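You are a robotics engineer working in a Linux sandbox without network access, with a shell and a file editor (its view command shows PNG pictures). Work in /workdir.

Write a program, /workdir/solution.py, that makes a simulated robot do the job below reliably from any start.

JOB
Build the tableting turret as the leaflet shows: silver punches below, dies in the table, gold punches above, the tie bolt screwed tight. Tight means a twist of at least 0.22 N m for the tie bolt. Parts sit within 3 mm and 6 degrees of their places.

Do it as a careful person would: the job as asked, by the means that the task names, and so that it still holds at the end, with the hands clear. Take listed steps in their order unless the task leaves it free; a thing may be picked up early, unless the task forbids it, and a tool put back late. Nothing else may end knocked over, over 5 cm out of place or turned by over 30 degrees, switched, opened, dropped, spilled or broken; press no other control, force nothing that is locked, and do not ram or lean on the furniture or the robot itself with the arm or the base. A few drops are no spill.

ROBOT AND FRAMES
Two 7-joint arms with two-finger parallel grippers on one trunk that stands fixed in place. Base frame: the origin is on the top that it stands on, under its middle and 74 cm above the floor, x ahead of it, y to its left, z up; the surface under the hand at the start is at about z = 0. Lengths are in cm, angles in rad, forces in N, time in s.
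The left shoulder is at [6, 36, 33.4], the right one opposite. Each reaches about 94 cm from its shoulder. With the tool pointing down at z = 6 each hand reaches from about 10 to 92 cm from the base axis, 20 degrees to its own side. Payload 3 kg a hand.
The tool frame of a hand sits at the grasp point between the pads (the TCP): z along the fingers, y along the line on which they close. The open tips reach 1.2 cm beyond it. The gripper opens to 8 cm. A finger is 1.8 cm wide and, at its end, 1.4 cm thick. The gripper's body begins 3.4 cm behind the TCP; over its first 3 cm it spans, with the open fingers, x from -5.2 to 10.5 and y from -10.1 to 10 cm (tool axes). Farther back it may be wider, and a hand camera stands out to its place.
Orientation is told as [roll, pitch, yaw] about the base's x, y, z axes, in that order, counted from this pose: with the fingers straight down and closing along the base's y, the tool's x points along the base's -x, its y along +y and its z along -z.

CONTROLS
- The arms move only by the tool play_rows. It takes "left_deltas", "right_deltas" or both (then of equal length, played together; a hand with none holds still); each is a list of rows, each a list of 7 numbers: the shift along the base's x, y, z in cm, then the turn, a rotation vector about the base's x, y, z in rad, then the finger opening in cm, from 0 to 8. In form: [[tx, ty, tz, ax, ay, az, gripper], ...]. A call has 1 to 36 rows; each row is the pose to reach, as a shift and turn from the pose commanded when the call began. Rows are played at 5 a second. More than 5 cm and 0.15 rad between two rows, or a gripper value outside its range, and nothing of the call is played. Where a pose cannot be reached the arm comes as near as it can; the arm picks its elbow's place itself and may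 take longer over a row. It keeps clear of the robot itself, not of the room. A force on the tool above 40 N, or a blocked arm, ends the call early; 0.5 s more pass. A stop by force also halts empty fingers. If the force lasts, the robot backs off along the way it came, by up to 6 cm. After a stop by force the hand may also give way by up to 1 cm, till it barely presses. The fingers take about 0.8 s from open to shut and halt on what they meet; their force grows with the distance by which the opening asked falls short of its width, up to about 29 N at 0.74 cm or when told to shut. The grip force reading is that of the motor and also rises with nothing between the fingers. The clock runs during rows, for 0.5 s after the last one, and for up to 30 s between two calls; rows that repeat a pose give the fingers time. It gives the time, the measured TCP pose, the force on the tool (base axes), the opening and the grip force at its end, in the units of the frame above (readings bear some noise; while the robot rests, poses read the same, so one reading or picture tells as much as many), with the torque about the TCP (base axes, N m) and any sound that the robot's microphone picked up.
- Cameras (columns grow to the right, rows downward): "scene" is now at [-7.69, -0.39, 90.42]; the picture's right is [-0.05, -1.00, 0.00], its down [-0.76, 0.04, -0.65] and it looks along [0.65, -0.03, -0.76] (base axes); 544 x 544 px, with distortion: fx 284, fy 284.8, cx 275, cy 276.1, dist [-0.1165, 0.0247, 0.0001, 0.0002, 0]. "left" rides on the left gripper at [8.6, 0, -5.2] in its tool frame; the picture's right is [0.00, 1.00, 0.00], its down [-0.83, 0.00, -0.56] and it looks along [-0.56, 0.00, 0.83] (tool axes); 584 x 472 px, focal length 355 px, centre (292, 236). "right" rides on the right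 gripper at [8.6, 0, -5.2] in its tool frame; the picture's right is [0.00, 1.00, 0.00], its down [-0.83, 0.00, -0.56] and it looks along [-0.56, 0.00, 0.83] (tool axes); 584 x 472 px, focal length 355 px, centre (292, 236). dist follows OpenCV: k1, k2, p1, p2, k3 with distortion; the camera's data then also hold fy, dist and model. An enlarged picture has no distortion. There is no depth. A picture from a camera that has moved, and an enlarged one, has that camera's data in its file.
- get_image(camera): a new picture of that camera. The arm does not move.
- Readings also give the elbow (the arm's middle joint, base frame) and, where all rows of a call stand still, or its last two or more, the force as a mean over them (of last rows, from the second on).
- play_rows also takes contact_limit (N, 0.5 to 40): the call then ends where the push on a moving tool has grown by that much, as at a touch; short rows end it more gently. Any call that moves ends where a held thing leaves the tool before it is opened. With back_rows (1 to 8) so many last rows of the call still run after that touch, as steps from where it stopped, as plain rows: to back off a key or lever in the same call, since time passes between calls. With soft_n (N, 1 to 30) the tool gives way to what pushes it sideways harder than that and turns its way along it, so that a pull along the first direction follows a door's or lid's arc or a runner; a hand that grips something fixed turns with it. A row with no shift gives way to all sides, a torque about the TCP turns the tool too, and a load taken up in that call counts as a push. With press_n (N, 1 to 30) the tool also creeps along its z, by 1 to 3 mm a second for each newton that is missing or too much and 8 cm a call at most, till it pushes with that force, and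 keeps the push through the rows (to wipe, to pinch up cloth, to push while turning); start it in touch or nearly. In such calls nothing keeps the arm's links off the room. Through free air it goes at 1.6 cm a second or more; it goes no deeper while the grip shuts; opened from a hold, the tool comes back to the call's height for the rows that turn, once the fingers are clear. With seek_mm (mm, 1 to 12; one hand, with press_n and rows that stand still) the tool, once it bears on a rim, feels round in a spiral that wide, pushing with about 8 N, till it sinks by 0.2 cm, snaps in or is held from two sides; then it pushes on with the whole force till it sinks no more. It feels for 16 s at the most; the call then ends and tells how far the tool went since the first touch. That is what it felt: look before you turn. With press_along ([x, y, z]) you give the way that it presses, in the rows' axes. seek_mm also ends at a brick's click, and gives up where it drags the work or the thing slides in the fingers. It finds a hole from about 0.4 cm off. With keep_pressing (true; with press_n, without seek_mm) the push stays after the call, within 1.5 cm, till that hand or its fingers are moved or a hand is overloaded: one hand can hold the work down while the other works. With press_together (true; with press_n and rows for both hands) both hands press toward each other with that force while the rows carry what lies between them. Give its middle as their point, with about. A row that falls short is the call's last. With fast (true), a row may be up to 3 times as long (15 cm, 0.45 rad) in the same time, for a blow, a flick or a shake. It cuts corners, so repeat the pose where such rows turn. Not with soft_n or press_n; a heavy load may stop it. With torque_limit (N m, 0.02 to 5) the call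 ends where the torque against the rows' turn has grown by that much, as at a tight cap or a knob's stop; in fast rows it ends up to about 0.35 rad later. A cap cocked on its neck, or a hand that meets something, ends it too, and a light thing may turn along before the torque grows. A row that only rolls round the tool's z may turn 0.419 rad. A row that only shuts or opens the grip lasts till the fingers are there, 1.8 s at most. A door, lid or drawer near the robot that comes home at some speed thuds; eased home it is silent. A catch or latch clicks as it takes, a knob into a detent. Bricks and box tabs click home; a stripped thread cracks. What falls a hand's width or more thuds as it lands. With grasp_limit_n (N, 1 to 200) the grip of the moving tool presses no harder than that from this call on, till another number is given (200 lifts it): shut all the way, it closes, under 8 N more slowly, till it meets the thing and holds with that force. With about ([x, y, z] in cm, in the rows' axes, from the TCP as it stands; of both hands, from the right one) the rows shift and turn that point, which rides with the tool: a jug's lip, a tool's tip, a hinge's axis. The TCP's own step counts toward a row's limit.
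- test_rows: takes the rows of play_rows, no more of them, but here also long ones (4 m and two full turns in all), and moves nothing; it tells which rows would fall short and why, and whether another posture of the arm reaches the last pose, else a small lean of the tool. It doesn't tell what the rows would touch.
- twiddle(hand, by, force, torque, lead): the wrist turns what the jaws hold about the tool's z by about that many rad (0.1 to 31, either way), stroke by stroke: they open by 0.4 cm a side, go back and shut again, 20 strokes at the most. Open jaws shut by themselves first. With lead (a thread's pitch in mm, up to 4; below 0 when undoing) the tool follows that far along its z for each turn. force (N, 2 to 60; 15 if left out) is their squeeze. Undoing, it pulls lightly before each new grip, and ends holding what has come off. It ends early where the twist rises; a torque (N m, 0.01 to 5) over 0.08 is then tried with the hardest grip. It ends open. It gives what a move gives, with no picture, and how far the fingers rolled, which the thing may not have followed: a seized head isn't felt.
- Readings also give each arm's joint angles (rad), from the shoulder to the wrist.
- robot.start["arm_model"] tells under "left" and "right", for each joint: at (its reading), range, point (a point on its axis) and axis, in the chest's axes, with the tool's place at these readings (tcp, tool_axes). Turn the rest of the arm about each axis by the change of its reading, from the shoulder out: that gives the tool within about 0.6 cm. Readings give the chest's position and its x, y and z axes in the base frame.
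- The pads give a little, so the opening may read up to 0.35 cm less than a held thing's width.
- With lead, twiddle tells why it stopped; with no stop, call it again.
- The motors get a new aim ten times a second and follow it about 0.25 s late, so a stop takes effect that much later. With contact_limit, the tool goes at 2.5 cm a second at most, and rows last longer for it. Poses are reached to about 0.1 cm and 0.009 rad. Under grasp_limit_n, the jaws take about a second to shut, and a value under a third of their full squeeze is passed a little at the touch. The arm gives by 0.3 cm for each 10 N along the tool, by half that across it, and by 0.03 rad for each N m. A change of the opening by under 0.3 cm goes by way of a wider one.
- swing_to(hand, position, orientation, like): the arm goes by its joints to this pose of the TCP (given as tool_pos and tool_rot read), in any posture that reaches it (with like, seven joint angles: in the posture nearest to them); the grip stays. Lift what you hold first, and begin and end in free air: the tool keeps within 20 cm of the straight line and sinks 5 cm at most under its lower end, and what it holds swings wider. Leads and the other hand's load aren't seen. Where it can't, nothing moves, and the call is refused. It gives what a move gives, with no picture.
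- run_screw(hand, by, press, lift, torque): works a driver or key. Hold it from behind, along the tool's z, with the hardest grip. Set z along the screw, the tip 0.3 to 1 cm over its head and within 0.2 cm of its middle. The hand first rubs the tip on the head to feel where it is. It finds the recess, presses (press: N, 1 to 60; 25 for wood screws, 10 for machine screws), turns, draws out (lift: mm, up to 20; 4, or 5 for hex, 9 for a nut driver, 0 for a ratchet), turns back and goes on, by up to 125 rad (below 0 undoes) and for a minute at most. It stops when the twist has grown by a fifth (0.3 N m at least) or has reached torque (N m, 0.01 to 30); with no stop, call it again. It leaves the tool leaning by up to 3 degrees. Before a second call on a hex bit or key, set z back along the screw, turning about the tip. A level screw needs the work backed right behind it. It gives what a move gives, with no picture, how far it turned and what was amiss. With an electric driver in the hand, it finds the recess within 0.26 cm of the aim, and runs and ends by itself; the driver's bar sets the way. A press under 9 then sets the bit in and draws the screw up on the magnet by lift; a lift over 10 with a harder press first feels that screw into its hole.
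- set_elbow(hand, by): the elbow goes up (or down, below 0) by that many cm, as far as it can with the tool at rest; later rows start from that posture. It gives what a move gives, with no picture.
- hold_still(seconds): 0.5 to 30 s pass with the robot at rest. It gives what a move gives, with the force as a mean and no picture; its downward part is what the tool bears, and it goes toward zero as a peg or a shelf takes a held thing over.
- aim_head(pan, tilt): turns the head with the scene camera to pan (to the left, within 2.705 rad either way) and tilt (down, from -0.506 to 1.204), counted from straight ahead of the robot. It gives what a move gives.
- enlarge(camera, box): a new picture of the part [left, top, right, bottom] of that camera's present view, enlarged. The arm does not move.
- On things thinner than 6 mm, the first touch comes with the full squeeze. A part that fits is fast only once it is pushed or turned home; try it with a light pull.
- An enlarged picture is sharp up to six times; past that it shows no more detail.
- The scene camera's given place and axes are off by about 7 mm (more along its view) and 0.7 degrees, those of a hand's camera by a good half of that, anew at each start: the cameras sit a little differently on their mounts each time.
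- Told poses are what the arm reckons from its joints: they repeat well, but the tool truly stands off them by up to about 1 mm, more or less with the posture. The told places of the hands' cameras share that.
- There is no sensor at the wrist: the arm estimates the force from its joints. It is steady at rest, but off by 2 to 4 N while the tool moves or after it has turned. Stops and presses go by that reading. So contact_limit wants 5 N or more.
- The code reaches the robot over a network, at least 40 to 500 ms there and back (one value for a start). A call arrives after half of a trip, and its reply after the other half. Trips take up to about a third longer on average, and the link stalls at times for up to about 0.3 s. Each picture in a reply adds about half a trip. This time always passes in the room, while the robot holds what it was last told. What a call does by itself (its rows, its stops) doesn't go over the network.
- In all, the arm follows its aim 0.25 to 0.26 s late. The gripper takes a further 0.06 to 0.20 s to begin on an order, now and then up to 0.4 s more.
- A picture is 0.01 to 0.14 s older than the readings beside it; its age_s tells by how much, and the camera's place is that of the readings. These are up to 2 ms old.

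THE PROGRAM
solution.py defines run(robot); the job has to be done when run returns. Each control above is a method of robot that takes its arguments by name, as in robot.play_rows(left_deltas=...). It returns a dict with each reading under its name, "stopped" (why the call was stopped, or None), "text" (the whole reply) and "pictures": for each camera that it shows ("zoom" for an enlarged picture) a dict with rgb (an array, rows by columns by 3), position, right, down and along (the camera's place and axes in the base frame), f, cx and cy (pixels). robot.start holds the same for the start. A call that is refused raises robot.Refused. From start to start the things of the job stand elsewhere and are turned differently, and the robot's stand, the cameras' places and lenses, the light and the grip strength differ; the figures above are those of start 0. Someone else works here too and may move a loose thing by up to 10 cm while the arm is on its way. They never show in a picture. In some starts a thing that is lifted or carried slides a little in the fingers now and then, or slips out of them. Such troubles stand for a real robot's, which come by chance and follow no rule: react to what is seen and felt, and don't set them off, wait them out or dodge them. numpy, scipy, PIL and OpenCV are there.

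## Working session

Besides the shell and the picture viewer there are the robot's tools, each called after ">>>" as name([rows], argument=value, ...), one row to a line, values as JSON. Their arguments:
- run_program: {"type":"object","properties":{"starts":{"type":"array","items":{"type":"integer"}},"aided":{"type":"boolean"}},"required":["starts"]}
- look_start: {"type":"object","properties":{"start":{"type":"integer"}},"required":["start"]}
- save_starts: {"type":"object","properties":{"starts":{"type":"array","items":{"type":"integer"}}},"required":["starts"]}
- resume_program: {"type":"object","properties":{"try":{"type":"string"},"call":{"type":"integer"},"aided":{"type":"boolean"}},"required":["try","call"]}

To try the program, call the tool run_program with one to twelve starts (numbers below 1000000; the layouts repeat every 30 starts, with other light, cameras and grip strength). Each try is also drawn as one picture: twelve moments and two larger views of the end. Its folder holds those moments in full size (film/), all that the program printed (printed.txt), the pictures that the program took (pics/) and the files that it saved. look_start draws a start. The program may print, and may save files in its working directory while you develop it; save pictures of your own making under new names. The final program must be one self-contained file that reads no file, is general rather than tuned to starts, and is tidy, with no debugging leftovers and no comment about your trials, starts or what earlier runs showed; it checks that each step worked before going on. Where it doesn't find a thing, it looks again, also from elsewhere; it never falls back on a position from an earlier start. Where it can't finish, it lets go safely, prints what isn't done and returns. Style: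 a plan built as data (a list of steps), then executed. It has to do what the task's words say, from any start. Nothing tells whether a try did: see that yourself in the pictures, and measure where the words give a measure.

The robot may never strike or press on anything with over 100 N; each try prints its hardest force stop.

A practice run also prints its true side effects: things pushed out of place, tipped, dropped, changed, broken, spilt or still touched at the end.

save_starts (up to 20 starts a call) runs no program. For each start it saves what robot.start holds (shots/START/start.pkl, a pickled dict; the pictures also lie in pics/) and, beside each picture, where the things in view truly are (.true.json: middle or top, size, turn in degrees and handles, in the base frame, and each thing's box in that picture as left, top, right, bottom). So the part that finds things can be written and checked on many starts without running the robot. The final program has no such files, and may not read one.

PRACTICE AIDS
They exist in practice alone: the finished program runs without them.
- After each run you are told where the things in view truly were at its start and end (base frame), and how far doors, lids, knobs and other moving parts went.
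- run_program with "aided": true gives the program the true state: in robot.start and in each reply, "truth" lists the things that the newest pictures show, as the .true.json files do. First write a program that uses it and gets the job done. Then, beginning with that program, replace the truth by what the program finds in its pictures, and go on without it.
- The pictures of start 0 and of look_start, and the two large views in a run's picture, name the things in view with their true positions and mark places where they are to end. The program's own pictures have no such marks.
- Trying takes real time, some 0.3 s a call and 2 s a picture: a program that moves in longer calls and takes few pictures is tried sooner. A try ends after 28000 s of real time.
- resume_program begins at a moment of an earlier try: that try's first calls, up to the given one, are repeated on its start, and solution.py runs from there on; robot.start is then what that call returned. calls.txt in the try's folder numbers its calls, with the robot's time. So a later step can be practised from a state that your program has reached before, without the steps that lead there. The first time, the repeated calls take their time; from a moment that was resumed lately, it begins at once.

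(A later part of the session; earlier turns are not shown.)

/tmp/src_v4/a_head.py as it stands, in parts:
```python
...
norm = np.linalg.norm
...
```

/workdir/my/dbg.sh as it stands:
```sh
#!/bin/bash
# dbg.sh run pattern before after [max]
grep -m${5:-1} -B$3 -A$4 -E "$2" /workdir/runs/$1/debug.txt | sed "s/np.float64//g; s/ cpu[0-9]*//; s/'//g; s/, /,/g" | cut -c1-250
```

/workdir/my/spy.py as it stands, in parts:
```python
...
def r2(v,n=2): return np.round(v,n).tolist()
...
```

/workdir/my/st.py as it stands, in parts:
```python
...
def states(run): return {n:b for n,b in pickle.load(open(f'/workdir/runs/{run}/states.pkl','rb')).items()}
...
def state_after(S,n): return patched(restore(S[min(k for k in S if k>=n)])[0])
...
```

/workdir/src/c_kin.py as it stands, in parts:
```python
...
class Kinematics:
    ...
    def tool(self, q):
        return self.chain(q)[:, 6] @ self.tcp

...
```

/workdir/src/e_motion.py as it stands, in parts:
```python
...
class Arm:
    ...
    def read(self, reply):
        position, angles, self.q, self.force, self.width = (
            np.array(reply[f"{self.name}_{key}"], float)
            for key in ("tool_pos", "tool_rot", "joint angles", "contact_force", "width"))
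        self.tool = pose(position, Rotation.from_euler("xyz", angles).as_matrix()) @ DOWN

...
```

>>> run_program(starts=[64,84,60,71,78,65,66,69,72,45,46,49], aided=true)

```text
start 64: the program ran to its end; ended at 1033 s after 399 calls; force stops 0; side effects: none; picture: runs/030_start64/film.png
truly, at the start (base frame, cm): turret base middle [74.5, -3.0, 6.6], turned 90.0 degrees; die table middle [89.9, -5.3, 3.9], turned 88.0 degrees; punch guide middle [86.2, 12.1, 2.2], turned -3.0 degrees; lower punch middle [60.7, -32.6, 7.5], turned 89.0 degrees; ring die middle [93.2, -27.1, 1.1], turned -177.0 degrees; upper punch middle [60.8, 4.2, 7.5], turned 87.0 degrees; lower punch middle [60.8, -27.1, 7.5], turned 89.0 degrees; ring die middle [81.3, -15.0, 1.1], turned 111.0 degrees; upper punch middle [61.1, 9.7, 7.5], turned 87.0 degrees; lower punch middle [61.0, -21.6, 7.5], turned 89.0 degrees; ring die middle [92.4, -21.4, 1.1], turned 175.0 degrees; upper punch middle [61.4, 15.2, 7.5], turned 87.0 degrees; lower punch middle [61.1, -16.2, 7.5], turned 89.0 degrees; ring die middle [69.8, -38.7, 1.5], turned -58.0 degrees; upper punch middle [61.7, 20.7, 7.5], turned 87.0 degrees; tie bolt middle [52.4, 15.6, 1.2], turned 32.0 degrees
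truly, at the end (base frame, cm): turret base middle [69.8, -7.2, 6.6], turned 88.0 degrees; die table middle [69.8, -7.2, 16.3], turned 89.0 degrees; punch guide middle [69.8, -7.2, 21.6], turned -1.0 degrees; lower punch middle [66.0, -7.1, 7.9], turned 72.0 degrees; ring die middle [69.7, -11.0, 14.3], turned 46.0 degrees; upper punch middle [69.7, -11.0, 21.2], turned 90.0 degrees; lower punch middle [69.6, -10.9, 7.9], turned 117.0 degrees; ring die middle [69.9, -3.4, 14.3], turned -94.0 degrees; upper punch middle [73.6, -7.3, 21.2], turned 25.0 degrees; lower punch middle [69.9, -3.3, 7.9], turned 75.0 degrees; ring die middle [66.0, -7.1, 14.3], turned 134.0 degrees; upper punch middle [69.9, -3.4, 21.2], turned 79.0 degrees; lower punch middle [73.6, -7.3, 7.9], turned 165.0 degrees; ring die middle [73.6, -7.3, 14.3], turned -57.0 degrees; upper punch middle [66.0, -7.1, 21.2], turned 31.0 degrees; tie bolt middle [69.8, -7.2, 19.3], turned 125.0 degrees
fit lower punch 1 of 4: the turret base is not where it should be
fit ring die 3 of 4: the right arm refused: it found no way there; nothing moved
fit the tie bolt: the tie bolt did not go in
free the hands: the tie bolt is not where it should be
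The turret is built.

start 84: the program ran to its end; ended at 925 s after 399 calls; force stops 0; side effects: none; picture: runs/030_start84/film.png
truly, at the start (base frame, cm): turret base middle [24.7, 2.8, 6.6], turned -94.0 degrees; die table middle [22.0, 20.3, 3.9], turned 4.0 degrees; punch guide middle [23.8, -17.7, 2.2], turned 168.0 degrees; lower punch middle [40.4, 28.3, 7.5], turned -75.0 degrees; upper punch middle [39.0, -3.0, 7.5], turned -90.0 degrees; lower punch middle [41.8, 23.0, 7.5], turned -75.0 degrees; ring die middle [35.4, 46.3, 1.1], turned 170.0 degrees; upper punch middle [39.0, -8.5, 7.5], turned -90.0 degrees; lower punch middle [43.3, 17.7, 7.5], turned -75.0 degrees; ring die middle [39.2, 35.8, 1.1], turned -52.0 degrees; upper punch middle [39.0, -14.0, 7.5], turned -90.0 degrees; lower punch middle [44.7, 12.4, 7.5], turned -75.0 degrees; ring die middle [7.0, 7.5, 1.1], turned 104.0 degrees; upper punch middle [39.0, -19.5, 7.5], turned -90.0 degrees; tie bolt middle [46.6, -26.7, 1.2], turned 79.0 degrees; turret leaflet middle [60.9, 3.0, 13.3], turned -90.0 degrees
truly, at the end (base frame, cm): turret base middle [24.7, 2.8, 6.6], turned -95.0 degrees; die table middle [24.7, 2.8, 16.3], turned -95.0 degrees; punch guide middle [24.7, 2.8, 21.6], turned 175.0 degrees; lower punch middle [20.9, 3.1, 7.9], turned 43.0 degrees; ring die middle [20.9, 3.1, 14.3], turned -70.0 degrees; upper punch middle [28.4, 2.5, 21.2], turned -30.0 degrees; upper punch middle [25.0, 6.6, 21.2], turned -105.0 degrees; upper punch middle [24.4, -1.0, 21.2], turned -80.0 degrees; upper punch middle [20.9, 3.1, 21.2], turned -16.0 degrees; tie bolt middle [24.7, 2.8, 19.3], turned -48.0 degrees
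fit lower punch 4 of 4: the lower punch slipped out of the left hand
fit the punch guide: the punch guide slipped out of the left hand
The turret is built.

start 60: the program ran to its end; ended at 711 s after 316 calls; force stops 0; side effects: none; picture: runs/030_start60/film.png
truly, at the start (base frame, cm): turret base middle [78.0, 0.5, 6.6], turned 89.0 degrees; die table middle [82.7, -15.7, 3.9], turned 82.0 degrees; punch guide middle [81.2, 17.1, 2.2], turned 21.0 degrees; lower punch middle [61.7, -31.5, 7.5], turned 86.0 degrees; ring die middle [58.3, -40.6, 1.1], turned -101.0 degrees; upper punch middle [59.7, 7.0, 7.5], turned 95.0 degrees; lower punch middle [62.1, -26.0, 7.5], turned 86.0 degrees; ring die middle [77.7, -49.0, 1.1], turned 178.0 degrees; upper punch middle [59.2, 12.5, 7.5], turned 95.0 degrees; lower punch middle [62.5, -20.5, 7.5], turned 86.0 degrees; ring die middle [93.7, -38.2, 1.1], turned -96.0 degrees; upper punch middle [58.7, 18.0, 7.5], turned 95.0 degrees; lower punch middle [62.9, -15.0, 7.5], turned 86.0 degrees; ring die middle [85.2, -31.8, 1.1], turned -165.0 degrees; upper punch middle [58.2, 23.4, 7.5], turned 95.0 degrees; tie bolt middle [55.3, -4.2, 1.2], turned 133.0 degrees
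truly, at the end (base frame, cm): turret base middle [72.3, -2.0, 6.6], turned 87.0 degrees; die table middle [72.3, -2.0, 16.3], turned 87.0 degrees; punch guide middle [72.3, -2.0, 21.6], turned -3.0 degrees; lower punch middle [68.5, -1.8, 7.9], turned 87.0 degrees; upper punch middle [76.1, -2.2, 21.2], turned 177.0 degrees; lower punch middle [72.1, -5.8, 7.9], turned 58.0 degrees; upper punch middle [72.1, -5.7, 21.2], turned 74.0 degrees; lower punch middle [72.5, 1.8, 7.9], turned -179.0 degrees; upper punch middle [72.5, 1.9, 21.2], turned 73.0 degrees; lower punch middle [76.1, -2.2, 7.9], turned 109.0 degrees; upper punch middle [68.5, -1.8, 21.2], turned 31.0 degrees; tie bolt middle [72.3, -2.0, 19.3], turned -59.0 degrees
The turret is built.

start 71: the program ran to its end; ended at 1990 s after 672 calls; force stops 0; side effects: none; picture: runs/030_start71/film.png
truly, at the start (base frame, cm): turret base middle [81.9, 5.0, 6.6], turned -86.0 degrees; die table middle [72.6, -14.7, 3.9], turned -95.0 degrees; punch guide middle [84.7, 24.6, 2.2], turned -70.0 degrees; lower punch middle [57.9, -28.8, 7.5], turned 101.0 degrees; ring die middle [58.4, -37.3, 1.1], turned 71.0 degrees; upper punch middle [61.4, 5.9, 7.5], turned 87.0 degrees; lower punch middle [56.9, -23.4, 7.5], turned 101.0 degrees; ring die middle [69.5, -24.9, 1.1], turned 153.0 degrees; upper punch middle [61.7, 11.3, 7.5], turned 87.0 degrees; lower punch middle [55.8, -18.0, 7.5], turned 101.0 degrees; ring die middle [63.6, -49.1, 1.1], turned -102.0 degrees; upper punch middle [62.0, 16.8, 7.5], turned 87.0 degrees; lower punch middle [54.8, -12.6, 7.5], turned 101.0 degrees; ring die middle [88.3, -6.5, 1.1], turned -90.0 degrees; upper punch middle [62.3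, 22.3, 7.5], turned 87.0 degrees; tie bolt middle [49.7, 27.3, 1.2], turned 154.0 degrees
truly, at the end (base frame, cm): turret base middle [73.1, 4.5, 6.6], turned -89.0 degrees; die table middle [73.1, 4.5, 16.3], turned -179.0 degrees; punch guide middle [84.7, 24.6, 2.2], turned -70.0 degrees; lower punch middle [69.3, 4.4, 7.9], turned 3.0 degrees; ring die middle [69.3, 4.4, 14.3], turned 117.0 degrees; upper punch middle [61.4, 5.9, 7.5], turned 87.0 degrees; lower punch middle [73.1, 0.7, 7.9], turned 121.0 degrees; ring die middle [73.0, 8.3, 14.3], turned -134.0 degrees; upper punch middle [61.7, 11.3, 7.5], turned 87.0 degrees; lower punch middle [76.9, 4.5, 7.9], turned 137.0 degrees; ring die middle [73.1, 0.7, 14.3], turned -56.0 degrees; upper punch middle [62.0, 16.8, 7.5], turned 87.0 degrees; lower punch middle [73.0, 8.3, 7.9], turned 152.0 degrees; ring die middle [77.3, -16.0, 1.1], turned -136.0 degrees; upper punch middle [62.3, 22.3, 7.5], turned 87.0 degrees; tie bolt middle [49.7, 27.3, 1.2], turned 154.0 degrees
fit ring die 4 of 4: no ring die can be taken to its seat
fit ring die 4 of 4: no ring die can be taken to its seat
fit ring die 4 of 4: no ring die can be taken to its seat
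fit ring die 4 of 4: no ring die can be taken to its seat
fit ring die 4 of 4: no ring die can be taken to its seat
fit ring die 4 of 4: no ring die can be taken to its seat
Not done: fit ring die 4 of 4; check the dies; fit the punch guide; fit the tie bolt; screw the tie bolt tight; fit upper punch 1 of 4; fit upper punch 2 of 4; fit upper punch 3 of 4; fit upper punch 4 of 4; check the upper punches

start 78: the program ran to its end; ended at 967 s after 360 calls; force stops 0; side effects: none; picture: runs/030_start78/film.png
truly, at the start (base frame, cm): turret base middle [76.2, 0.1, 6.6], turned 76.0 degrees; die table middle [76.3, -18.8, 3.9], turned 102.0 degrees; punch guide middle [85.0, 23.0, 2.2], turned 103.0 degrees; lower punch middle [62.5, -33.1, 7.5], turned 92.0 degrees; ring die middle [91.5, -29.1, 1.1], turned -41.0 degrees; upper punch middle [54.1, -3.7, 7.5], turned 79.0 degrees; lower punch middle [62.3, -27.6, 7.5], turned 92.0 degrees; ring die middle [52.9, -32.1, 1.1], turned 59.0 degrees; upper punch middle [55.1, 1.7, 7.5], turned 79.0 degrees; lower punch middle [62.1, -22.1, 7.5], turned 92.0 degrees; ring die middle [88.9, -7.9, 1.1], turned 73.0 degrees; upper punch middle [56.2, 7.1, 7.5], turned 79.0 degrees; lower punch middle [62.0, -16.6, 7.5], turned 92.0 degrees; ring die middle [70.2, -34.3, 1.5], turned 60.0 degrees; upper punch middle [57.2, 12.5, 7.5], turned 79.0 degrees; tie bolt middle [52.1, 33.1, 1.2], turned -161.0 degrees
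truly, at the end (base frame, cm): turret base middle [71.7, 2.2, 6.6], turned 74.0 degrees; die table middle [71.7, 2.2, 16.3], turned 164.0 degrees; punch guide middle [71.6, 2.2, 21.6], turned 75.0 degrees; lower punch middle [68.1, 3.2, 7.9], turned 163.0 degrees; ring die middle [70.7, -1.5, 14.3], turned -177.0 degrees; upper punch middle [75.3, 1.2, 21.2], turned -38.0 degrees; lower punch middle [70.7, -1.5, 7.9], turned 104.0 degrees; upper punch middle [70.7, -1.5, 21.2], turned 107.0 degrees; lower punch middle [72.8, 5.8, 7.9], turned 42.0 degrees; ring die middle [68.0, 3.2, 14.3], turned -4.0 degrees; upper punch middle [72.7, 5.8, 21.2], turned 50.0 degrees; upper punch middle [68.0, 3.2, 21.2], turned 104.0 degrees; tie bolt middle [71.7, 2.2, 19.3], turned -26.0 degrees
fit ring die 3 of 4: the right arm refused: it found no way there; nothing moved
free the hands: the right arm refused: it found no way there; nothing moved
The turret is built.

start 65: the program ran to its end; ended at 835 s after 334 calls; force stops 0; side effects: none; picture: runs/030_start65/film.png
truly, at the start (base frame, cm): turret base middle [78.8, -0.9, 6.6], turned 116.0 degrees; die table middle [84.6, -20.0, 3.9], turned -95.0 degrees; punch guide middle [80.7, 22.5, 2.2], turned -167.0 degrees; lower punch middle [61.0, -31.2, 7.5], turned 90.0 degrees; ring die middle [70.8, -22.6, 1.1], turned -73.0 degrees; upper punch middle [54.0, -3.4, 7.5], turned 80.0 degrees; lower punch middle [61.0, -25.7, 7.5], turned 90.0 degrees; ring die middle [52.6, -22.5, 1.1], turned -173.0 degrees; upper punch middle [55.0, 2.0, 7.5], turned 80.0 degrees; lower punch middle [61.0, -20.2, 7.5], turned 90.0 degrees; ring die middle [93.1, -42.8, 1.1], turned 166.0 degrees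; upper punch middle [55.9, 7.4, 7.5], turned 80.0 degrees; lower punch middle [61.0, -14.7, 7.5], turned 90.0 degrees; ring die middle [64.2, -45.2, 1.1], turned -15.0 degrees; upper punch middle [56.9, 12.9, 7.5], turned 80.0 degrees; tie bolt middle [61.2, 32.2, 1.2], turned -125.0 degrees
truly, at the end (base frame, cm): turret base middle [75.1, -9.3, 6.6], turned 112.0 degrees; die table middle [75.0, -9.3, 16.2], turned 112.0 degrees; punch guide middle [75.0, -9.4, 21.6], turned -158.0 degrees; lower punch middle [71.5, -10.8, 7.9], turned 81.0 degrees; upper punch middle [71.5, -10.8, 21.2], turned 37.0 degrees; lower punch middle [76.5, -12.9, 7.9], turned 97.0 degrees; ring die middle [76.4, -12.8, 14.3], turned 89.0 degrees; upper punch middle [73.6, -5.8, 21.2], turned 101.0 degrees; lower punch middle [73.6, -5.8, 7.9], turned 124.0 degrees; ring die middle [71.5, -10.8, 14.3], turned -171.0 degrees; upper punch middle [78.6, -8.0, 21.2], turned -143.0 degrees; lower punch middle [78.6, -7.9, 7.9], turned 3.0 degrees; ring die middle [73.6, -5.8, 14.3], turned 40.0 degrees; upper punch middle [76.4, -12.9, 21.2], turned 102.0 degrees; tie bolt middle [75.1, -9.3, 19.3], turned 9.0 degrees
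bring the turret base within reach: the turret base is not where it should be
The turret is built.

start 66: the program ran to its end; ended at 807 s after 318 calls; force stops 0; side effects: none; picture: runs/030_start66/film.png
truly, at the start (base frame, cm): turret base middle [75.6, -2.5, 6.6], turned 95.0 degrees; die table middle [73.2, -18.8, 3.9], turned 94.0 degrees; punch guide middle [71.5, 26.3, 2.2], turned 77.0 degrees; lower punch middle [56.3, -28.9, 7.5], turned 79.0 degrees; ring die middle [75.3, -35.9, 1.5], turned 158.0 degrees; upper punch middle [55.9, -2.8, 7.5], turned 80.0 degrees; lower punch middle [57.4, -23.5, 7.5], turned 79.0 degrees; ring die middle [44.5, -34.2, 1.1], turned -41.0 degrees; upper punch middle [56.9, 2.6, 7.5], turned 80.0 degrees; lower punch middle [58.5, -18.1, 7.5], turned 79.0 degrees; ring die middle [83.5, -20.5, 1.1], turned -13.0 degrees; upper punch middle [57.9, 8.0, 7.5], turned 80.0 degrees; lower punch middle [59.5, -12.7, 7.5], turned 79.0 degrees; ring die middle [73.7, -47.2, 1.1], turned 160.0 degrees; upper punch middle [58.9, 13.4, 7.5], turned 80.0 degrees; tie bolt middle [51.7, 29.8, 1.2], turned 151.0 degrees
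truly, at the end (base frame, cm): turret base middle [72.9, -3.5, 6.6], turned 99.0 degrees; die table middle [72.9, -3.5, 16.2], turned 99.0 degrees; punch guide middle [72.9, -3.5, 21.6], turned 10.0 degrees; lower punch middle [69.1, -4.1, 7.9], turned 156.0 degrees; upper punch middle [69.2, -4.1, 21.2], turned 45.0 degrees; lower punch middle [73.4, -7.2, 7.9], turned 112.0 degrees; ring die middle [69.1, -4.1, 14.3], turned -124.0 degrees; upper punch middle [72.2, 0.3, 21.2], turned 83.0 degrees; lower punch middle [72.3, 0.3, 7.9], turned 126.0 degrees; upper punch middle [76.6, -2.8, 21.2], turned -153.0 degrees; lower punch middle [76.6, -2.9, 7.9], turned 22.0 degrees; upper punch middle [73.5, -7.2, 21.2], turned 53.0 degrees; tie bolt middle [72.9, -3.5, 19.3], turned -59.0 degrees
The turret is built.

start 69: the program ran to its end; ended at 820 s after 343 calls; force stops 0; side effects: none; picture: runs/030_start69/film.png
truly, at the start (base frame, cm): turret base middle [82.5, -1.5, 6.6], turned -18.0 degrees; die table middle [75.5, -19.5, 3.9], turned 99.0 degrees; punch guide middle [78.8, 23.2, 2.2], turned 110.0 degrees; lower punch middle [54.6, -25.6, 7.5], turned 66.0 degrees; ring die middle [54.9, -35.3, 1.1], turned 27.0 degrees; upper punch middle [58.1, -1.7, 7.5], turned 86.0 degrees; lower punch middle [56.8, -20.6, 7.5], turned 66.0 degrees; ring die middle [77.4, -37.7, 1.5], turned 64.0 degrees; upper punch middle [58.6, 3.8, 7.5], turned 86.0 degrees; lower punch middle [59.1, -15.6, 7.5], turned 66.0 degrees; ring die middle [60.6, -41.0, 1.1], turned 72.0 degrees; upper punch middle [59.0, 9.2, 7.5], turned 86.0 degrees; lower punch middle [61.4, -10.6, 7.5], turned 66.0 degrees; ring die middle [88.0, -25.6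, 1.1], turned 24.0 degrees; upper punch middle [59.4, 14.7, 7.5], turned 86.0 degrees; tie bolt middle [68.1, 40.1, 1.2], turned 77.0 degrees
truly, at the end (base frame, cm): turret base middle [73.6, -5.0, 6.6], turned -19.0 degrees; die table middle [73.5, -5.0, 16.3], turned 71.0 degrees; punch guide middle [73.5, -5.0, 21.6], turned 72.0 degrees; lower punch middle [72.3, -8.5, 7.9], turned 83.0 degrees; upper punch middle [69.9, -3.8, 21.2], turned 40.0 degrees; lower punch middle [69.9, -3.8, 7.9], turned 115.0 degrees; upper punch middle [74.7, -1.4, 21.2], turned 42.0 degrees; lower punch middle [77.1, -6.2, 7.9], turned 177.0 degrees; upper punch middle [77.1, -6.2, 21.2], turned 154.0 degrees; lower punch middle [74.8, -1.4, 7.9], turned 87.0 degrees; ring die middle [72.3, -8.6, 14.3], turned 114.0 degrees; upper punch middle [72.3, -8.6, 21.2], turned 26.0 degrees; tie bolt middle [73.6, -5.0, 19.3], turned -44.0 degrees
fit ring die 3 of 4: the ring die slipped out of the right hand
fit ring die 3 of 4: the fingers did not close on the ring die
The turret is built.

start 72: the program ran to its end; ended at 778 s after 321 calls; force stops 0; side effects: none; picture: runs/030_start72/film.png
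truly, at the start (base frame, cm): turret base middle [76.2, -1.5, 6.6], turned 97.0 degrees; die table middle [73.1, -19.7, 3.9], turned 107.0 degrees; punch guide middle [84.5, 14.3, 2.2], turned 93.0 degrees; lower punch middle [59.6, -25.1, 7.5], turned 93.0 degrees; ring die middle [72.2, -35.7, 1.5], turned -96.0 degrees; upper punch middle [62.7, 5.7, 7.5], turned 93.0 degrees; lower punch middle [59.4, -19.6, 7.5], turned 93.0 degrees; ring die middle [82.5, -47.6, 1.1], turned -31.0 degrees; upper punch middle [62.4, 11.2, 7.5], turned 93.0 degrees; lower punch middle [59.1, -14.1, 7.5], turned 93.0 degrees; ring die middle [57.9, -42.7, 1.1], turned 77.0 degrees; upper punch middle [62.1, 16.7, 7.5], turned 93.0 degrees; lower punch middle [58.8, -8.6, 7.5], turned 93.0 degrees; ring die middle [86.8, -28.0, 1.1], turned -120.0 degrees; upper punch middle [61.8, 22.2, 7.5], turned 93.0 degrees; tie bolt middle [52.4, 27.5, 1.2], turned 159.0 degrees
truly, at the end (base frame, cm): turret base middle [72.5, -2.5, 6.6], turned 101.0 degrees; die table middle [72.5, -2.5, 16.3], turned 100.0 degrees; punch guide middle [72.4, -2.5, 21.6], turned 100.0 degrees; lower punch middle [68.7, -3.2, 7.9], turned 145.0 degrees; ring die middle [76.2, -1.8, 14.3], turned -73.0 degrees; upper punch middle [71.7, 1.2, 21.2], turned -158.0 degrees; lower punch middle [73.2, -6.3, 7.9], turned 114.0 degrees; ring die middle [71.8, 1.2, 14.3], turned 38.0 degrees; upper punch middle [73.1, -6.2, 21.2], turned 112.0 degrees; lower punch middle [76.2, -1.8, 7.9], turned 40.0 degrees; upper punch middle [76.2, -1.8, 21.2], turned 39.0 degrees; lower punch middle [71.8, 1.2, 7.9], turned 133.0 degrees; ring die middle [68.7, -3.2, 14.3], turned -97.0 degrees; upper punch middle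 [68.7, -3.2, 21.2], turned 93.0 degrees; tie bolt middle [72.5, -2.5, 19.3], turned -95.0 degrees
The turret is built.

start 45: the program ran to its end; ended at 798 s after 326 calls; force stops 0; side effects: none; picture: runs/030_start45/film.png
truly, at the start (base frame, cm): turret base middle [78.3, -3.2, 6.6], turned 94.0 degrees; die table middle [79.8, -19.2, 3.9], turned 83.0 degrees; punch guide middle [78.8, 15.8, 2.2], turned 167.0 degrees; lower punch middle [62.2, -33.3, 7.5], turned 98.0 degrees; ring die middle [51.5, -37.6, 1.1], turned 69.0 degrees; upper punch middle [54.6, 6.9, 7.5], turned 69.0 degrees; lower punch middle [61.4, -27.8, 7.5], turned 98.0 degrees; ring die middle [61.8, -50.0, 1.1], turned -151.0 degrees; upper punch middle [56.6, 12.0, 7.5], turned 69.0 degrees; lower punch middle [60.7, -22.4, 7.5], turned 98.0 degrees; ring die middle [78.0, -47.7, 1.1], turned -57.0 degrees; upper punch middle [58.5, 17.1, 7.5], turned 69.0 degrees; lower punch middle [59.9, -16.9, 7.5], turned 98.0 degrees; ring die middle [52.1, -28.1, 1.1], turned 3.0 degrees; upper punch middle [60.5, 22.3, 7.5], turned 69.0 degrees; tie bolt middle [60.4, -5.2, 1.2], turned -49.0 degrees
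truly, at the end (base frame, cm): turret base middle [73.6, -5.2, 6.6], turned 96.0 degrees; die table middle [73.6, -5.2, 16.2], turned 98.0 degrees; punch guide middle [73.6, -5.1, 21.6], turned -172.0 degrees; lower punch middle [74.1, -8.9, 7.9], turned 129.0 degrees; ring die middle [74.1, -8.9, 14.3], turned 98.0 degrees; upper punch middle [69.8, -5.6, 21.2], turned 22.0 degrees; lower punch middle [69.9, -5.6, 7.9], turned 82.0 degrees; ring die middle [73.1, -1.4, 14.3], turned -82.0 degrees; upper punch middle [73.1, -1.4, 21.2], turned 86.0 degrees; lower punch middle [77.4, -4.7, 7.9], turned 141.0 degrees; upper punch middle [74.1, -8.9, 21.2], turned 88.0 degrees; lower punch middle [73.2, -1.4, 7.9], turned 83.0 degrees; ring die middle [69.9, -5.6, 14.3], turned 172.0 degrees; upper punch middle [77.4, -4.6, 21.2], turned 41.0 degrees; tie bolt middle [73.6, -5.2, 19.3], turned 121.0 degrees
fit ring die 4 of 4: the ring die slipped out of the right hand
The turret is built.

start 46: the program ran to its end; ended at 800 s after 322 calls; force stops 0; side effects: none; picture: runs/030_start46/film.png
truly, at the start (base frame, cm): turret base middle [75.8, 1.9, 6.6], turned -147.0 degrees; die table middle [88.3, -17.7, 3.9], turned 18.0 degrees; punch guide middle [73.8, 21.9, 2.2], turned -14.0 degrees; lower punch middle [58.0, -32.2, 7.5], turned 92.0 degrees; ring die middle [61.2, -42.4, 1.1], turned -11.0 degrees; upper punch middle [59.7, 4.8, 7.5], turned 89.0 degrees; lower punch middle [57.8, -26.7, 7.5], turned 92.0 degrees; ring die middle [57.4, -5.2, 1.1], turned 97.0 degrees; upper punch middle [59.8, 10.3, 7.5], turned 89.0 degrees; lower punch middle [57.6, -21.2, 7.5], turned 92.0 degrees; ring die middle [89.2, -43.0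, 1.1], turned 48.0 degrees; upper punch middle [59.8, 15.8, 7.5], turned 89.0 degrees; lower punch middle [57.4, -15.7, 7.5], turned 92.0 degrees; ring die middle [92.9, -37.3, 1.1], turned -111.0 degrees; upper punch middle [59.9, 21.3, 7.5], turned 89.0 degrees; tie bolt middle [49.5, 25.5, 1.2], turned -177.0 degrees
truly, at the end (base frame, cm): turret base middle [72.4, 3.2, 6.6], turned -149.0 degrees; die table middle [72.4, 3.2, 16.2], turned 31.0 degrees; punch guide middle [72.4, 3.2, 21.6], turned -58.0 degrees; lower punch middle [69.1, 1.3, 7.9], turned 107.0 degrees; upper punch middle [69.2, 1.2, 21.2], turned 97.0 degrees; lower punch middle [70.4, 6.5, 7.9], turned 109.0 degrees; ring die middle [75.6, 5.2, 14.3], turned 102.0 degrees; upper punch middle [75.6, 5.2, 21.2], turned -180.0 degrees; ring die middle [70.4, 6.5, 14.3], turned 19.0 degrees; upper punch middle [74.4, 0.0, 21.2], turned 154.0 degrees; lower punch middle [75.6, 5.2, 7.9], turned 74.0 degrees; upper punch middle [70.4, 6.5, 21.2], turned 48.0 degrees; tie bolt middle [72.4, 3.2, 19.3], turned -45.0 degrees
The turret is built.

start 49: the program ran to its end; ended at 797 s after 319 calls; force stops 0; side effects: none; picture: runs/030_start49/film.png
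truly, at the start (base frame, cm): turret base middle [25.9, 4.8, 6.6], turned -91.0 degrees; die table middle [18.6, 20.1, 3.9], turned 2.0 degrees; punch guide middle [17.6, -16.1, 2.2], turned 43.0 degrees; lower punch middle [42.9, 22.0, 7.5], turned -90.0 degrees; ring die middle [38.3, 36.7, 1.1], turned 8.0 degrees; upper punch middle [33.5, -9.3, 7.5], turned -79.0 degrees; lower punch middle [42.9, 16.5, 7.5], turned -90.0 degrees; ring die middle [26.4, 33.3, 1.5], turned 78.0 degrees; upper punch middle [34.5, -14.7, 7.5], turned -79.0 degrees; lower punch middle [42.9, 11.0, 7.5], turned -90.0 degrees; ring die middle [4.4, 19.9, 1.1], turned -13.0 degrees; upper punch middle [35.6, -20.1, 7.5], turned -79.0 degrees; lower punch middle [42.9, 5.5, 7.5], turned -90.0 degrees; ring die middle [46.6, 37.4, 1.1], turned 19.0 degrees; upper punch middle [36.6, -25.5, 7.5], turned -79.0 degrees; tie bolt middle [46.6, -25.4, 1.2], turned 12.0 degrees
truly, at the end (base frame, cm): turret base middle [26.0, 4.8, 6.6], turned -91.0 degrees; die table middle [26.0, 4.7, 16.3], turned 178.0 degrees; punch guide middle [25.9, 4.7, 21.6], turned 178.0 degrees; lower punch middle [22.1, 4.8, 7.9], turned -42.0 degrees; upper punch middle [29.7, 4.6, 21.2], turned -22.0 degrees; lower punch middle [26.1, 8.6, 7.9], turned -78.0 degrees; ring die middle [26.1, 8.6, 14.3], turned 169.0 degrees; upper punch middle [26.1, 8.6, 21.2], turned -106.0 degrees; ring die middle [22.1, 4.9, 14.3], turned -86.0 degrees; upper punch middle [25.8, 1.0, 21.2], turned -80.0 degrees; upper punch middle [22.1, 4.9, 21.2], turned -113.0 degrees; tie bolt middle [26.0, 4.8, 19.3], turned -122.0 degrees
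The turret is built.
```

```bash
cd /workdir; cut -c1-330 /tmp/ra.txt; grep -E "site|drag" runs/030_start71/debug.txt | head -8 | cut -c1-100; my/dbg.sh 030_start71 "STEP fit ring die 4" 0 40 | grep -E "take|put|TROU|push|nudge" | cut -c1-150; grep -E "   put .*13.2" runs/030_start71/debug.txt
```

```text
== 20 The turret is built.
    ['drag [-12.5, -5.5]'] 297 calls 56 s dtR0(1.2) rdR15(1.3) tbR30(1.0) lpR0(0.6) lpR0(0.7) lpR0(0.6) lpR0(0.6) dtR0(1.1) rdR0(1.0) rdR0(1.0) rdR0(1.1) rdR15(1.6) pgL15(1.4) tbL75(3.0) upR15(1.1) upR0(0.5) upR0(0.7) upR0(0.5)
== 21 The turret is built.
    ['drag [-2.5, -5.0]'] 272 calls 161 s tbR0(0.8) lpR0(0.7) lpR0(0.7) lpR0(0.6) lpR0(0.6) dtR0(0.3) rdR0(1.4) rdR15(1.4) rdR15(1.5) rdR45(3.0) pgL15(1.7) tbL75(1.4) upR15(1.1) upR0(0.5) upR0(0.5) upR0(0.5)
== 22 The turret is built.
    ['drag [-9.0, -3.0]'] 266 calls 426 s tbR15(1.1) lpR0(0.7) lpR0(0.8) lpR0(0.7) lpR0(0.6) dtR0(0.4) rdR0(1.0) rdR0(1.2) rdR0(1.3) rdR45(3.3) pgR15(1.1) tbL75(1.7) upR15(1.1) upR0(0.8) upR0(0.6) upR0(0.5)
== 23 The turret is built.
    ['drag [-2.0, -0.5]'] 268 calls 417 s tbR0(0.7) lpR0(0.7) lpR0(0.8) lpR0(0.7) lpR0(0.6) dtR0(0.4) rdR0(1.0) rdR0(1.2) rdR15(1.4) rdR45(3.4) pgL15(1.8) tbL75(1.1) upR15(1.1) upR0(0.4) upR0(0.6) upR0(0.5)
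== 25 The turret is built.
    ['drag [-2.0, -0.5]'] 270 calls 232 s tbR0(0.6) lpR0(0.7) lpR0(0.7) lpR0(0.7) lpR0(0.6) dtR0(0.4) rdR0(1.2) rdR15(1.5) rdR15(1.7) rdR45(3.0) pgL0(1.1) tbL75(1.1) upR15(1.1) upR0(0.4) upR0(0.8) upR0(0.5)
== 1 The turret is built.
    [] 271 calls 280 s lpR0(0.9) lpR0(1.0) lpR0(0.9) lpR15(1.3) dtR15(1.3) rdR15(1.5) rdR0(2.0) rdR30(2.2) rdR15(3.3) pgL0(1.5) tbR60(1.9) upR0(0.6) upR0(0.6) upR0(0.8) upR0(1.0)
== 2 The turret is built.
    ['drag [-4.5, -3.0]'] 275 calls 141 s tbR0(0.9) lpR0(0.7) lpR0(0.7) lpR0(0.6) lpR0(0.6) dtR0(0.4) rdR0(1.1) rdR15(1.4) rdR0(1.5) rdR45(3.2) pgL15(1.5) tbL75(1.3) upR15(1.1) upR0(0.4) upR0(0.8) upR0(0.6)
== 3 The turret is built.
    ['drag [-11.5, -3.5]'] 286 calls 82 s tbL30(1.5) lpL15(0.9) lpL0(0.4) lpL15(0.8) lpL15(0.8) dtR0(0.9) rdR0(1.2) rdR0(1.1) rdR0(1.1) rdR0(1.1) pgL15(1.4) tbL105(8.2) tbL75(1.2) upR15(1.1) upR0(0.4) upR15(1.2) upR0(0.4)
== 7 The turret is built.
    ['drag [-4.0, 3.0]'] 279 calls 76 s tbL0(0.8) lpL0(0.4) lpL0(0.6) lpL15(0.9) lpR0(1.0) dtR0(0.4) rdL0(1.9) rdR0(1.8) rdR15(1.4) rdR15(1.4) pgL0(1.0) tbL75(1.2) upL15(1.1) upL0(1.1) upL0(0.6) upL0(0.6)
== 8 The turret is built.
    ['drag [-3.5, -2.5]'] 295 calls 92 s tbL0(0.7) lpL15(0.7) lpL15(0.8) lpR0(0.9) lpR0(0.6) dtR0(0.4) rdR0(1.1) rdR15(1.5) rdR15(1.5) rdR30(2.3) pgL15(1.5) tbL120(8.4) tbL75(2.7) upR15(1.0) upR0(0.4) upR0(0.8) upR0(0.5)
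== 10 The turret is built.
    ['drag nudge [43.54, -33.97, 0.0] [0.87, -0.5, 0.0] 6.5 0.17'] 287 calls 213 s lpL0(0.8) lpL0(0.6) lpL0(0.8) lpL0(0.9) dtL15(0.9) rdL0(1.9) rdL15(2.2) rdR30(2.4) rdR30(2.8) pgL15(2.5) tbR120(5.3) tbR75(1.2) upL0(0.6) upL0(0.8) upL0(0.8) upL15(1.5)
== 13 The turret is built.
    [] 274 calls 117 s lpL0(0.9) lpL0(0.7) lpL0(1.0) lpL0(1.1) dtL30(1.3) rdL15(1.9) rdL0(2.2) rdR15(2.1) rdR30(4.3) pgL15(2.1) tbL75(2.5) upL0(0.5) upL0(0.8) upL0(0.9) upL15(1.3)
== 14 The turret is built.
    ['drag [0.0, -3.0]'] 308 calls 150 s tbL0(1.0) lpL15(1.1) lpL15(1.4) lpL15(1.6) lpL15(1.6) dtL45(1.8) rdL0(1.5) rdL15(2.2) rdL52(11.5) rdL15(4.7) rdL30(4.6) rdL0(1.9) pgL0(1.2) tbL75(3.2) upL0(0.7) upL0(0.6) upL0(1.0) upL0(1.0)
== 17 The turret is built.
    ['drag [-1.0, 3.0]'] 298 calls 154 s tbL15(1.1) lpL0(0.6) lpL15(1.3) lpL15(1.2) lpL30(1.6) dtL30(1.5) rdL0(1.2) rdL0(1.8) rdR15(2.5) rdR15(4.4) pgL15(2.1) tbR75(4.3) upL0(1.1) upL0(1.0) upL15(1.6) upL15(1.6)
== 26 The turret is built.
    ['drag nudge [49.56, 5.34, 0.0] [-0.87, 0.5, 0.0] 4.0 1.15'] 303 calls 154 s lpR0(0.8) lpR0(0.9) lpR0(0.8) lpR15(1.2) dtR0(0.8) rdR15(1.5) rdL15(2.3) rdR45(2.7) rdR15(3.0) pgL15(1.9) tbR75(11.2) tbR75(1.1) upR0(0.6) upR0(0.6) upR0(0.9) upR0(1.2)
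== 27 The turret is built.
    ['drag [-2.0, -0.5]'] 290 calls 83 s tbR0(0.7) lpR0(0.7) lpR0(0.7) lpR0(0.6) lpR0(0.6) dtR45(5.0) rdR0(1.0) rdR15(1.4) rdR15(1.3) rdR15(1.4) pgL30(2.3) tbL105(8.0) tbL75(1.1) upR15(1.0) upR0(0.4) upL0(1.2) upL0(0.7)
== 28 The turret is built.
    ['drag [-4.0, 5.0]'] 276 calls 68 s tbL15(1.0) lpL0(0.5) lpL15(0.9) lpL15(1.0) lpR0(1.2) dtR15(0.8) rdL0(2.3) rdL15(1.5) rdR15(1.9) rdR15(1.5) pgL0(1.0) tbL75(0.9) upL15(1.1) upL0(0.8) upL0(0.6) upL0(0.6)
== 29 The turret is built.
    ['drag [-5.5, -9.0]'] 283 calls 75 s dtR0(0.8) tbR15(0.5) lpR0(0.7) lpR0(0.8) lpR0(0.7) lpR0(0.6) dtR0(0.4) rdR0(1.1) rdR0(1.1) rdR0(1.2) rdR45(2.7) pgL15(1.6) tbL75(5.0) upR15(1.1) upR0(0.4) upR0(0.7) upR0(0.4)
[40 95s cpu148] site [-7.5, 2.5, 0.0] 10.92 [] 2
[40 95s cpu154] site [-9.0, -0.5, 0.0] 12.01 [] 1
[40 95s cpu160] site [-7.5, 5.5, 0.0] 12.39 [] 2
[40 95s cpu167] site [-9.0, -3.5, 0.0] 15.03 [] 1
[40 95s cpu175] site [-4.5, 5.0, 0.0] 15.83 [] 2
[40 95s cpu183] site [-5.5, 8.0, 0.0] 15.87 [] 2
[40 95s cpu191] site [-8.5, 8.5, 0.0] 16.03 [] 2
[46 135s cpu193]    drag [-9.0, -0.5]
[180 490s] take ring die [88.1,-6.4,1.1] right cost 4.2 w 3.0 tilt 45
[187 520s]    put [77.0,-16.0,0.0] cost 0.68
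[196 539s] take ring die [77.1,-16.0,1.1] right cost 0.47 w 3.0 tilt 0
[202 571s]    put [77.0,-16.0,0.0] cost 0.16
[209 581s] take ring die [77.0,-16.0,1.1] right cost 0.31 w 3.0 tilt 0
[215 610s]    put [77.0,-16.0,0.0] cost 0.16
[222 619s] take ring die [77.0,-16.0,1.1] right cost 0.31 w 3.0 tilt 0
[228 646s]    put [77.0,-16.0,0.0] cost 0.16
[235 656s] take ring die [77.0,-15.9,1.1] right cost 0.31 w 3.0 tilt 0
[241 684s]    put [77.0,-16.0,0.0] cost 0.16
[248 694s] take ring die [76.9,-16.0,1.1] right cost 0.32 w 3.0 tilt 0
[254 725s]    put [77.0,-16.0,0.0] cost 0.16
[141 360s cpu297]    put [72.9, 8.2, 13.2] cost 1.04
[157 425s cpu347]    put [73.1, 0.7, 13.2] cost 0.9
[171 477s cpu376]    put [69.2, 4.4, 13.2] cost 0.87
```

```bash
cd /workdir; export OMP_NUM_THREADS=1 OPENBLAS_NUM_THREADS=1; cat > my/refused.py <<'E'
exec(open('/workdir/my/st.py').read())
for run in sys.argv[1:]:
    D=pickle.load(open(f'/workdir/runs/{run}/log.pkl','rb'));S=states(run);st=D['start']
    for i,(k,a,r) in enumerate(D['log']):
        if isinstance(r,str):
            j=state_after(S,i+1);arm=[x for x in j.arms if x.name==a['hand']][0];h=arm.name
            q=np.linspace(st[h+'_joint angles'],a['like'],9);T=arm.kinematics.tool(q)[:,:3,3];bow=T-np.linspace(T[0],T[-1],9)
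            print(run,i+1,h,'from',st[h+'_tool_pos'],st[h+'_joint angles'],'to',r2(a['position']),r2(a['like']),'bow',r2(norm(bow,axis=1).max()),r2(bow[:,2].min()),'other',st[arm.other.name+'_tool_pos'])
        elif 'left_width' in r: st=r
E
python my/refused.py 030_start64 030_start78; my/dbg.sh 030_start64 "refused" 5 6 | cut -c1-150; my/dbg.sh 030_start64 "STEP fit the tie bolt" 0 30 | cut -c1-170
```

```text
030_start64 211 right from [93.06, -27.18, 5.73] [-0.11, 1.358, 0.407, 0.85, -1.384, 0.452, -1.904] to [71.34, -25.91, 31.81] [0.22, 1.01, 0.21, 0.56, -0.57, 2.18, -0.63] bow 8.46 -1.14 other [40.0, 51.99, 44.97]
030_start78 191 right from [72.17, -18.86, 35.37] [0.328, 0.848, 0.005, 0.7, -0.237, 1.96, -0.574] to [70.34, -8.43, 24.87] [0.28, 0.75, 0.01, 1.17, 0.43, 1.52, 0.9] bow 1.2 -1.03 other [40.02, 52.0, 45.02]
030_start78 194 right from [70.73, -17.39, 33.36] [0.319, 0.855, 0.009, 0.728, -0.133, 1.983, -0.29] to [77.48, -16.0, 5.69] [0.19, 0.95, 0.0, 1.37, 0.71, 0.85, 1.27] bow 4.65 -1.14 other [40.02, 52.0, 45.03]
[203 474s] STEP fit ring die 3 of 4 
[203 474s] take ring die [93.1,-27.2,1.1] right cost 3.34 w 3.0 tilt 45
[206 480s]    seen 1.0 moved [-0.01,0.09,-0.0] (off,[-0.13,-0.03,0.01],tilt,0)
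[209 486s]    shut 2.91 err [-0.0,-0.01,0.07] F [0.1,-0.5,0.1]
[210 487s]    put [69.7,-11.1,13.2] cost 0.93
[211 487s] TROUBLE the right arm refused: it found no way there; nothing moved 
[212 491s]    put [51.4,-46.0,0.0] cost 0.52
[215 496s]    held (off,[0.06,-0.09,-0.04],tilt,0) grip 0.2 0.96 0.01 w 2.91
[217 501s]    lowered; left 0.05 err [0.03,-0.01] F [-0.8,-1.2,1.4]
[220 504s]    seen 1.0 moved [-0.01,-0.08,0.0] (off,[-0.07,-0.08,0.01],tilt,0)
[220 504s] STEP fit ring die 3 of 4 
[220 504s] take ring die [51.4,-46.1,1.1] right cost 1.21 w 3.0 tilt 0
[270 604s] STEP fit the tie bolt 
[270 604s] take tie bolt [52.4,15.6,1.2] left cost 4.82 w 3.5 tilt 45
[273 612s]    seen 0.84 moved [0.09,0.01,0.0] (off,[0.1,-0.03,-0.0],tilt,83)
[276 617s]    shut 3.5 err [0.01,0.03,0.01] F [-0.5,-0.1,-0.1]
[277 619s]    put [69.7,-7.2,13.0] cost 0.47
[281 627s]    held (off,[-0.15,0.36,-0.05],tilt,2) grip 0.61 0.9 0.02 w 3.5
[281 627s]    host 0.0 0.0 moved [0.0,0.0,0.0] (off,[-0.06,-0.03,0.04],tilt,0,yaw,(0.7))
[283 633s]    lowered; left 10.79 err [-0.03,0.05] F [-0.5,1.0,0.1]
[284 650s]     # play_rows [the left tool went since the first touch: [-0.07,0.01,-0.08]]
[286 653s]    lowered; left 10.7 err [-0.03,-0.03] F [0.4,0.0,0.9]
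[287 670s]     # play_rows [the left tool went since the first touch: [-0.06,-0.03,-0.1]]
[288 672s]    lowered; left 10.58 err [-0.03,-0.01] F [-0.3,0.5,0.9]
[288 672s] TROUBLE the tie bolt did not go in 
[289 674s]    put [77.4,11.2,0.4] cost 0.53
[293 682s]    held (off,[-0.02,-0.23,0.38],tilt,80) grip 0.83 0.81 0.35 w 3.47
[293 682s]    put [77.4,11.2,0.4] cost 0.3
[295 684s]    held (off,[0.03,0.02,0.16],tilt,84) grip 0.41 0.86 0.05 w 3.47
[297 689s]    lowered; left 0.18 err [0.08,0.02] F [0.4,1.3,1.0]
[300 692s]    seen 0.38 moved [-1.06,-0.04,-0.0] (off,[1.09,0.16,-0.0],tilt,83)
[300 692s] TROUBLE the tie bolt is not where it should be 
[304 700s]    examined [77.4,18.0,1.2] [([75.3,17.7,1.2],83,0.87),([75.3,17.7,1.1],83,0.77),([75.3,17.7,1.1],83,0.77)]
[304 700s]    found tie bolt [75.28,17.75,1.2] lean 83.3 False (off,[-0.02,-0.05,-0.0],tilt,83)
[304 700s] STEP fit the tie bolt 
[304 700s] take tie bolt [75.3,17.7,1.2] left cost 2.55 w 0.8 tilt 75
[306 709s]    seen 0.9 moved [-0.03,-0.09,0.0] (off,[-0.05,-0.14,-0.0],tilt,83)
[309 715s]    shut 0.68 err [-0.04,-0.05,0.07] F [0.1,-1.1,2.3]
[310 716s]    put [69.7,-7.2,13.0] cost 0.65
[313 722s]    held (off,[0.04,0.05,-0.18],tilt,0) grip 0.44 0.89 0.22 w 0.68
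[313 722s]    host 0.02 0.0 moved [0.15,-0.15,0.0] (off,[0.09,-0.18,0.04],tilt,0,yaw,(0.7))
[316 732s]    lowered; left 0.02 err [0.03,0.03] F [0.1,-0.7,-1.2]
[319 735s]    host 0.54 0.96 moved [0.09,-0.07,0.0] (off,[0.03,-0.1,0.04],tilt,0,yaw,(-1.2))
```

```bash
cd /workdir; ls; ls my runs | head -120; wc -l src/*.py
```

```text
log.pkl
my
pics
runs
shots
solution.py
src
start0
my:
build.sh
calls.py
dbg.sh
dev.py
e1.py
e2.py
e3.py
e4.py
e5.py
e6.py
e7.py
ed.py
ev.sh
fault.py
geo.pkl
geo.py
held.py
k.py
load.py
mc.py
mc2.py
mcshow.py
mkres.py
mock.py
mont.py
mshow.py
near.py
reex.py
refused.py
reh.sh
rehearse.py
replay.py
res.py
resume.py
seeks.py
sheet0.png
sheet12.png
sheet18.png
sheet24.png
sheet6.png
show.py
slides.py
spy.py
st.py
survey.py
survey.txt
t1.py
t10.py
t11.py
t12.py
t13.py
t14.py
t15.py
t16.py
t17.py
t18.py
t19.py
t2.py
t20.py
t21.py
t22.py
t23.py
t24.py
t3.py
t4.py
t5.py
t6.py
t7.py
t8.py
t9.py
top.py
xlib.py

runs:
002_start1
004_start1
005_start1
006_start1
007_start14
007_start8
008_start11
008_start19
008_start24
008_start3
008_start4
008_start9
009_start1
010_start1
011_start1
012_start1
013_start31
013_start61
014_start1
015_start1
016_start1
017_start0
017_start10
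017_start13
017_start2
017_start24
017_start28
018_start10
018_start11
018_start28
018_start3
018_start4
018_start6
018_start8
019_start13
019_start2
019_start7
019_start9
020_start14
021_start14
022_start2
023_start0
023_start1
023_start10
023_start14
    98 src/a_head.py
   227 src/b_things.py
   109 src/c_kin.py
   384 src/d_vision.py
   253 src/e_motion.py
   140 src/f_grasp.py
   378 src/g_scene.py
   488 src/h_job.py
  2077 total
```

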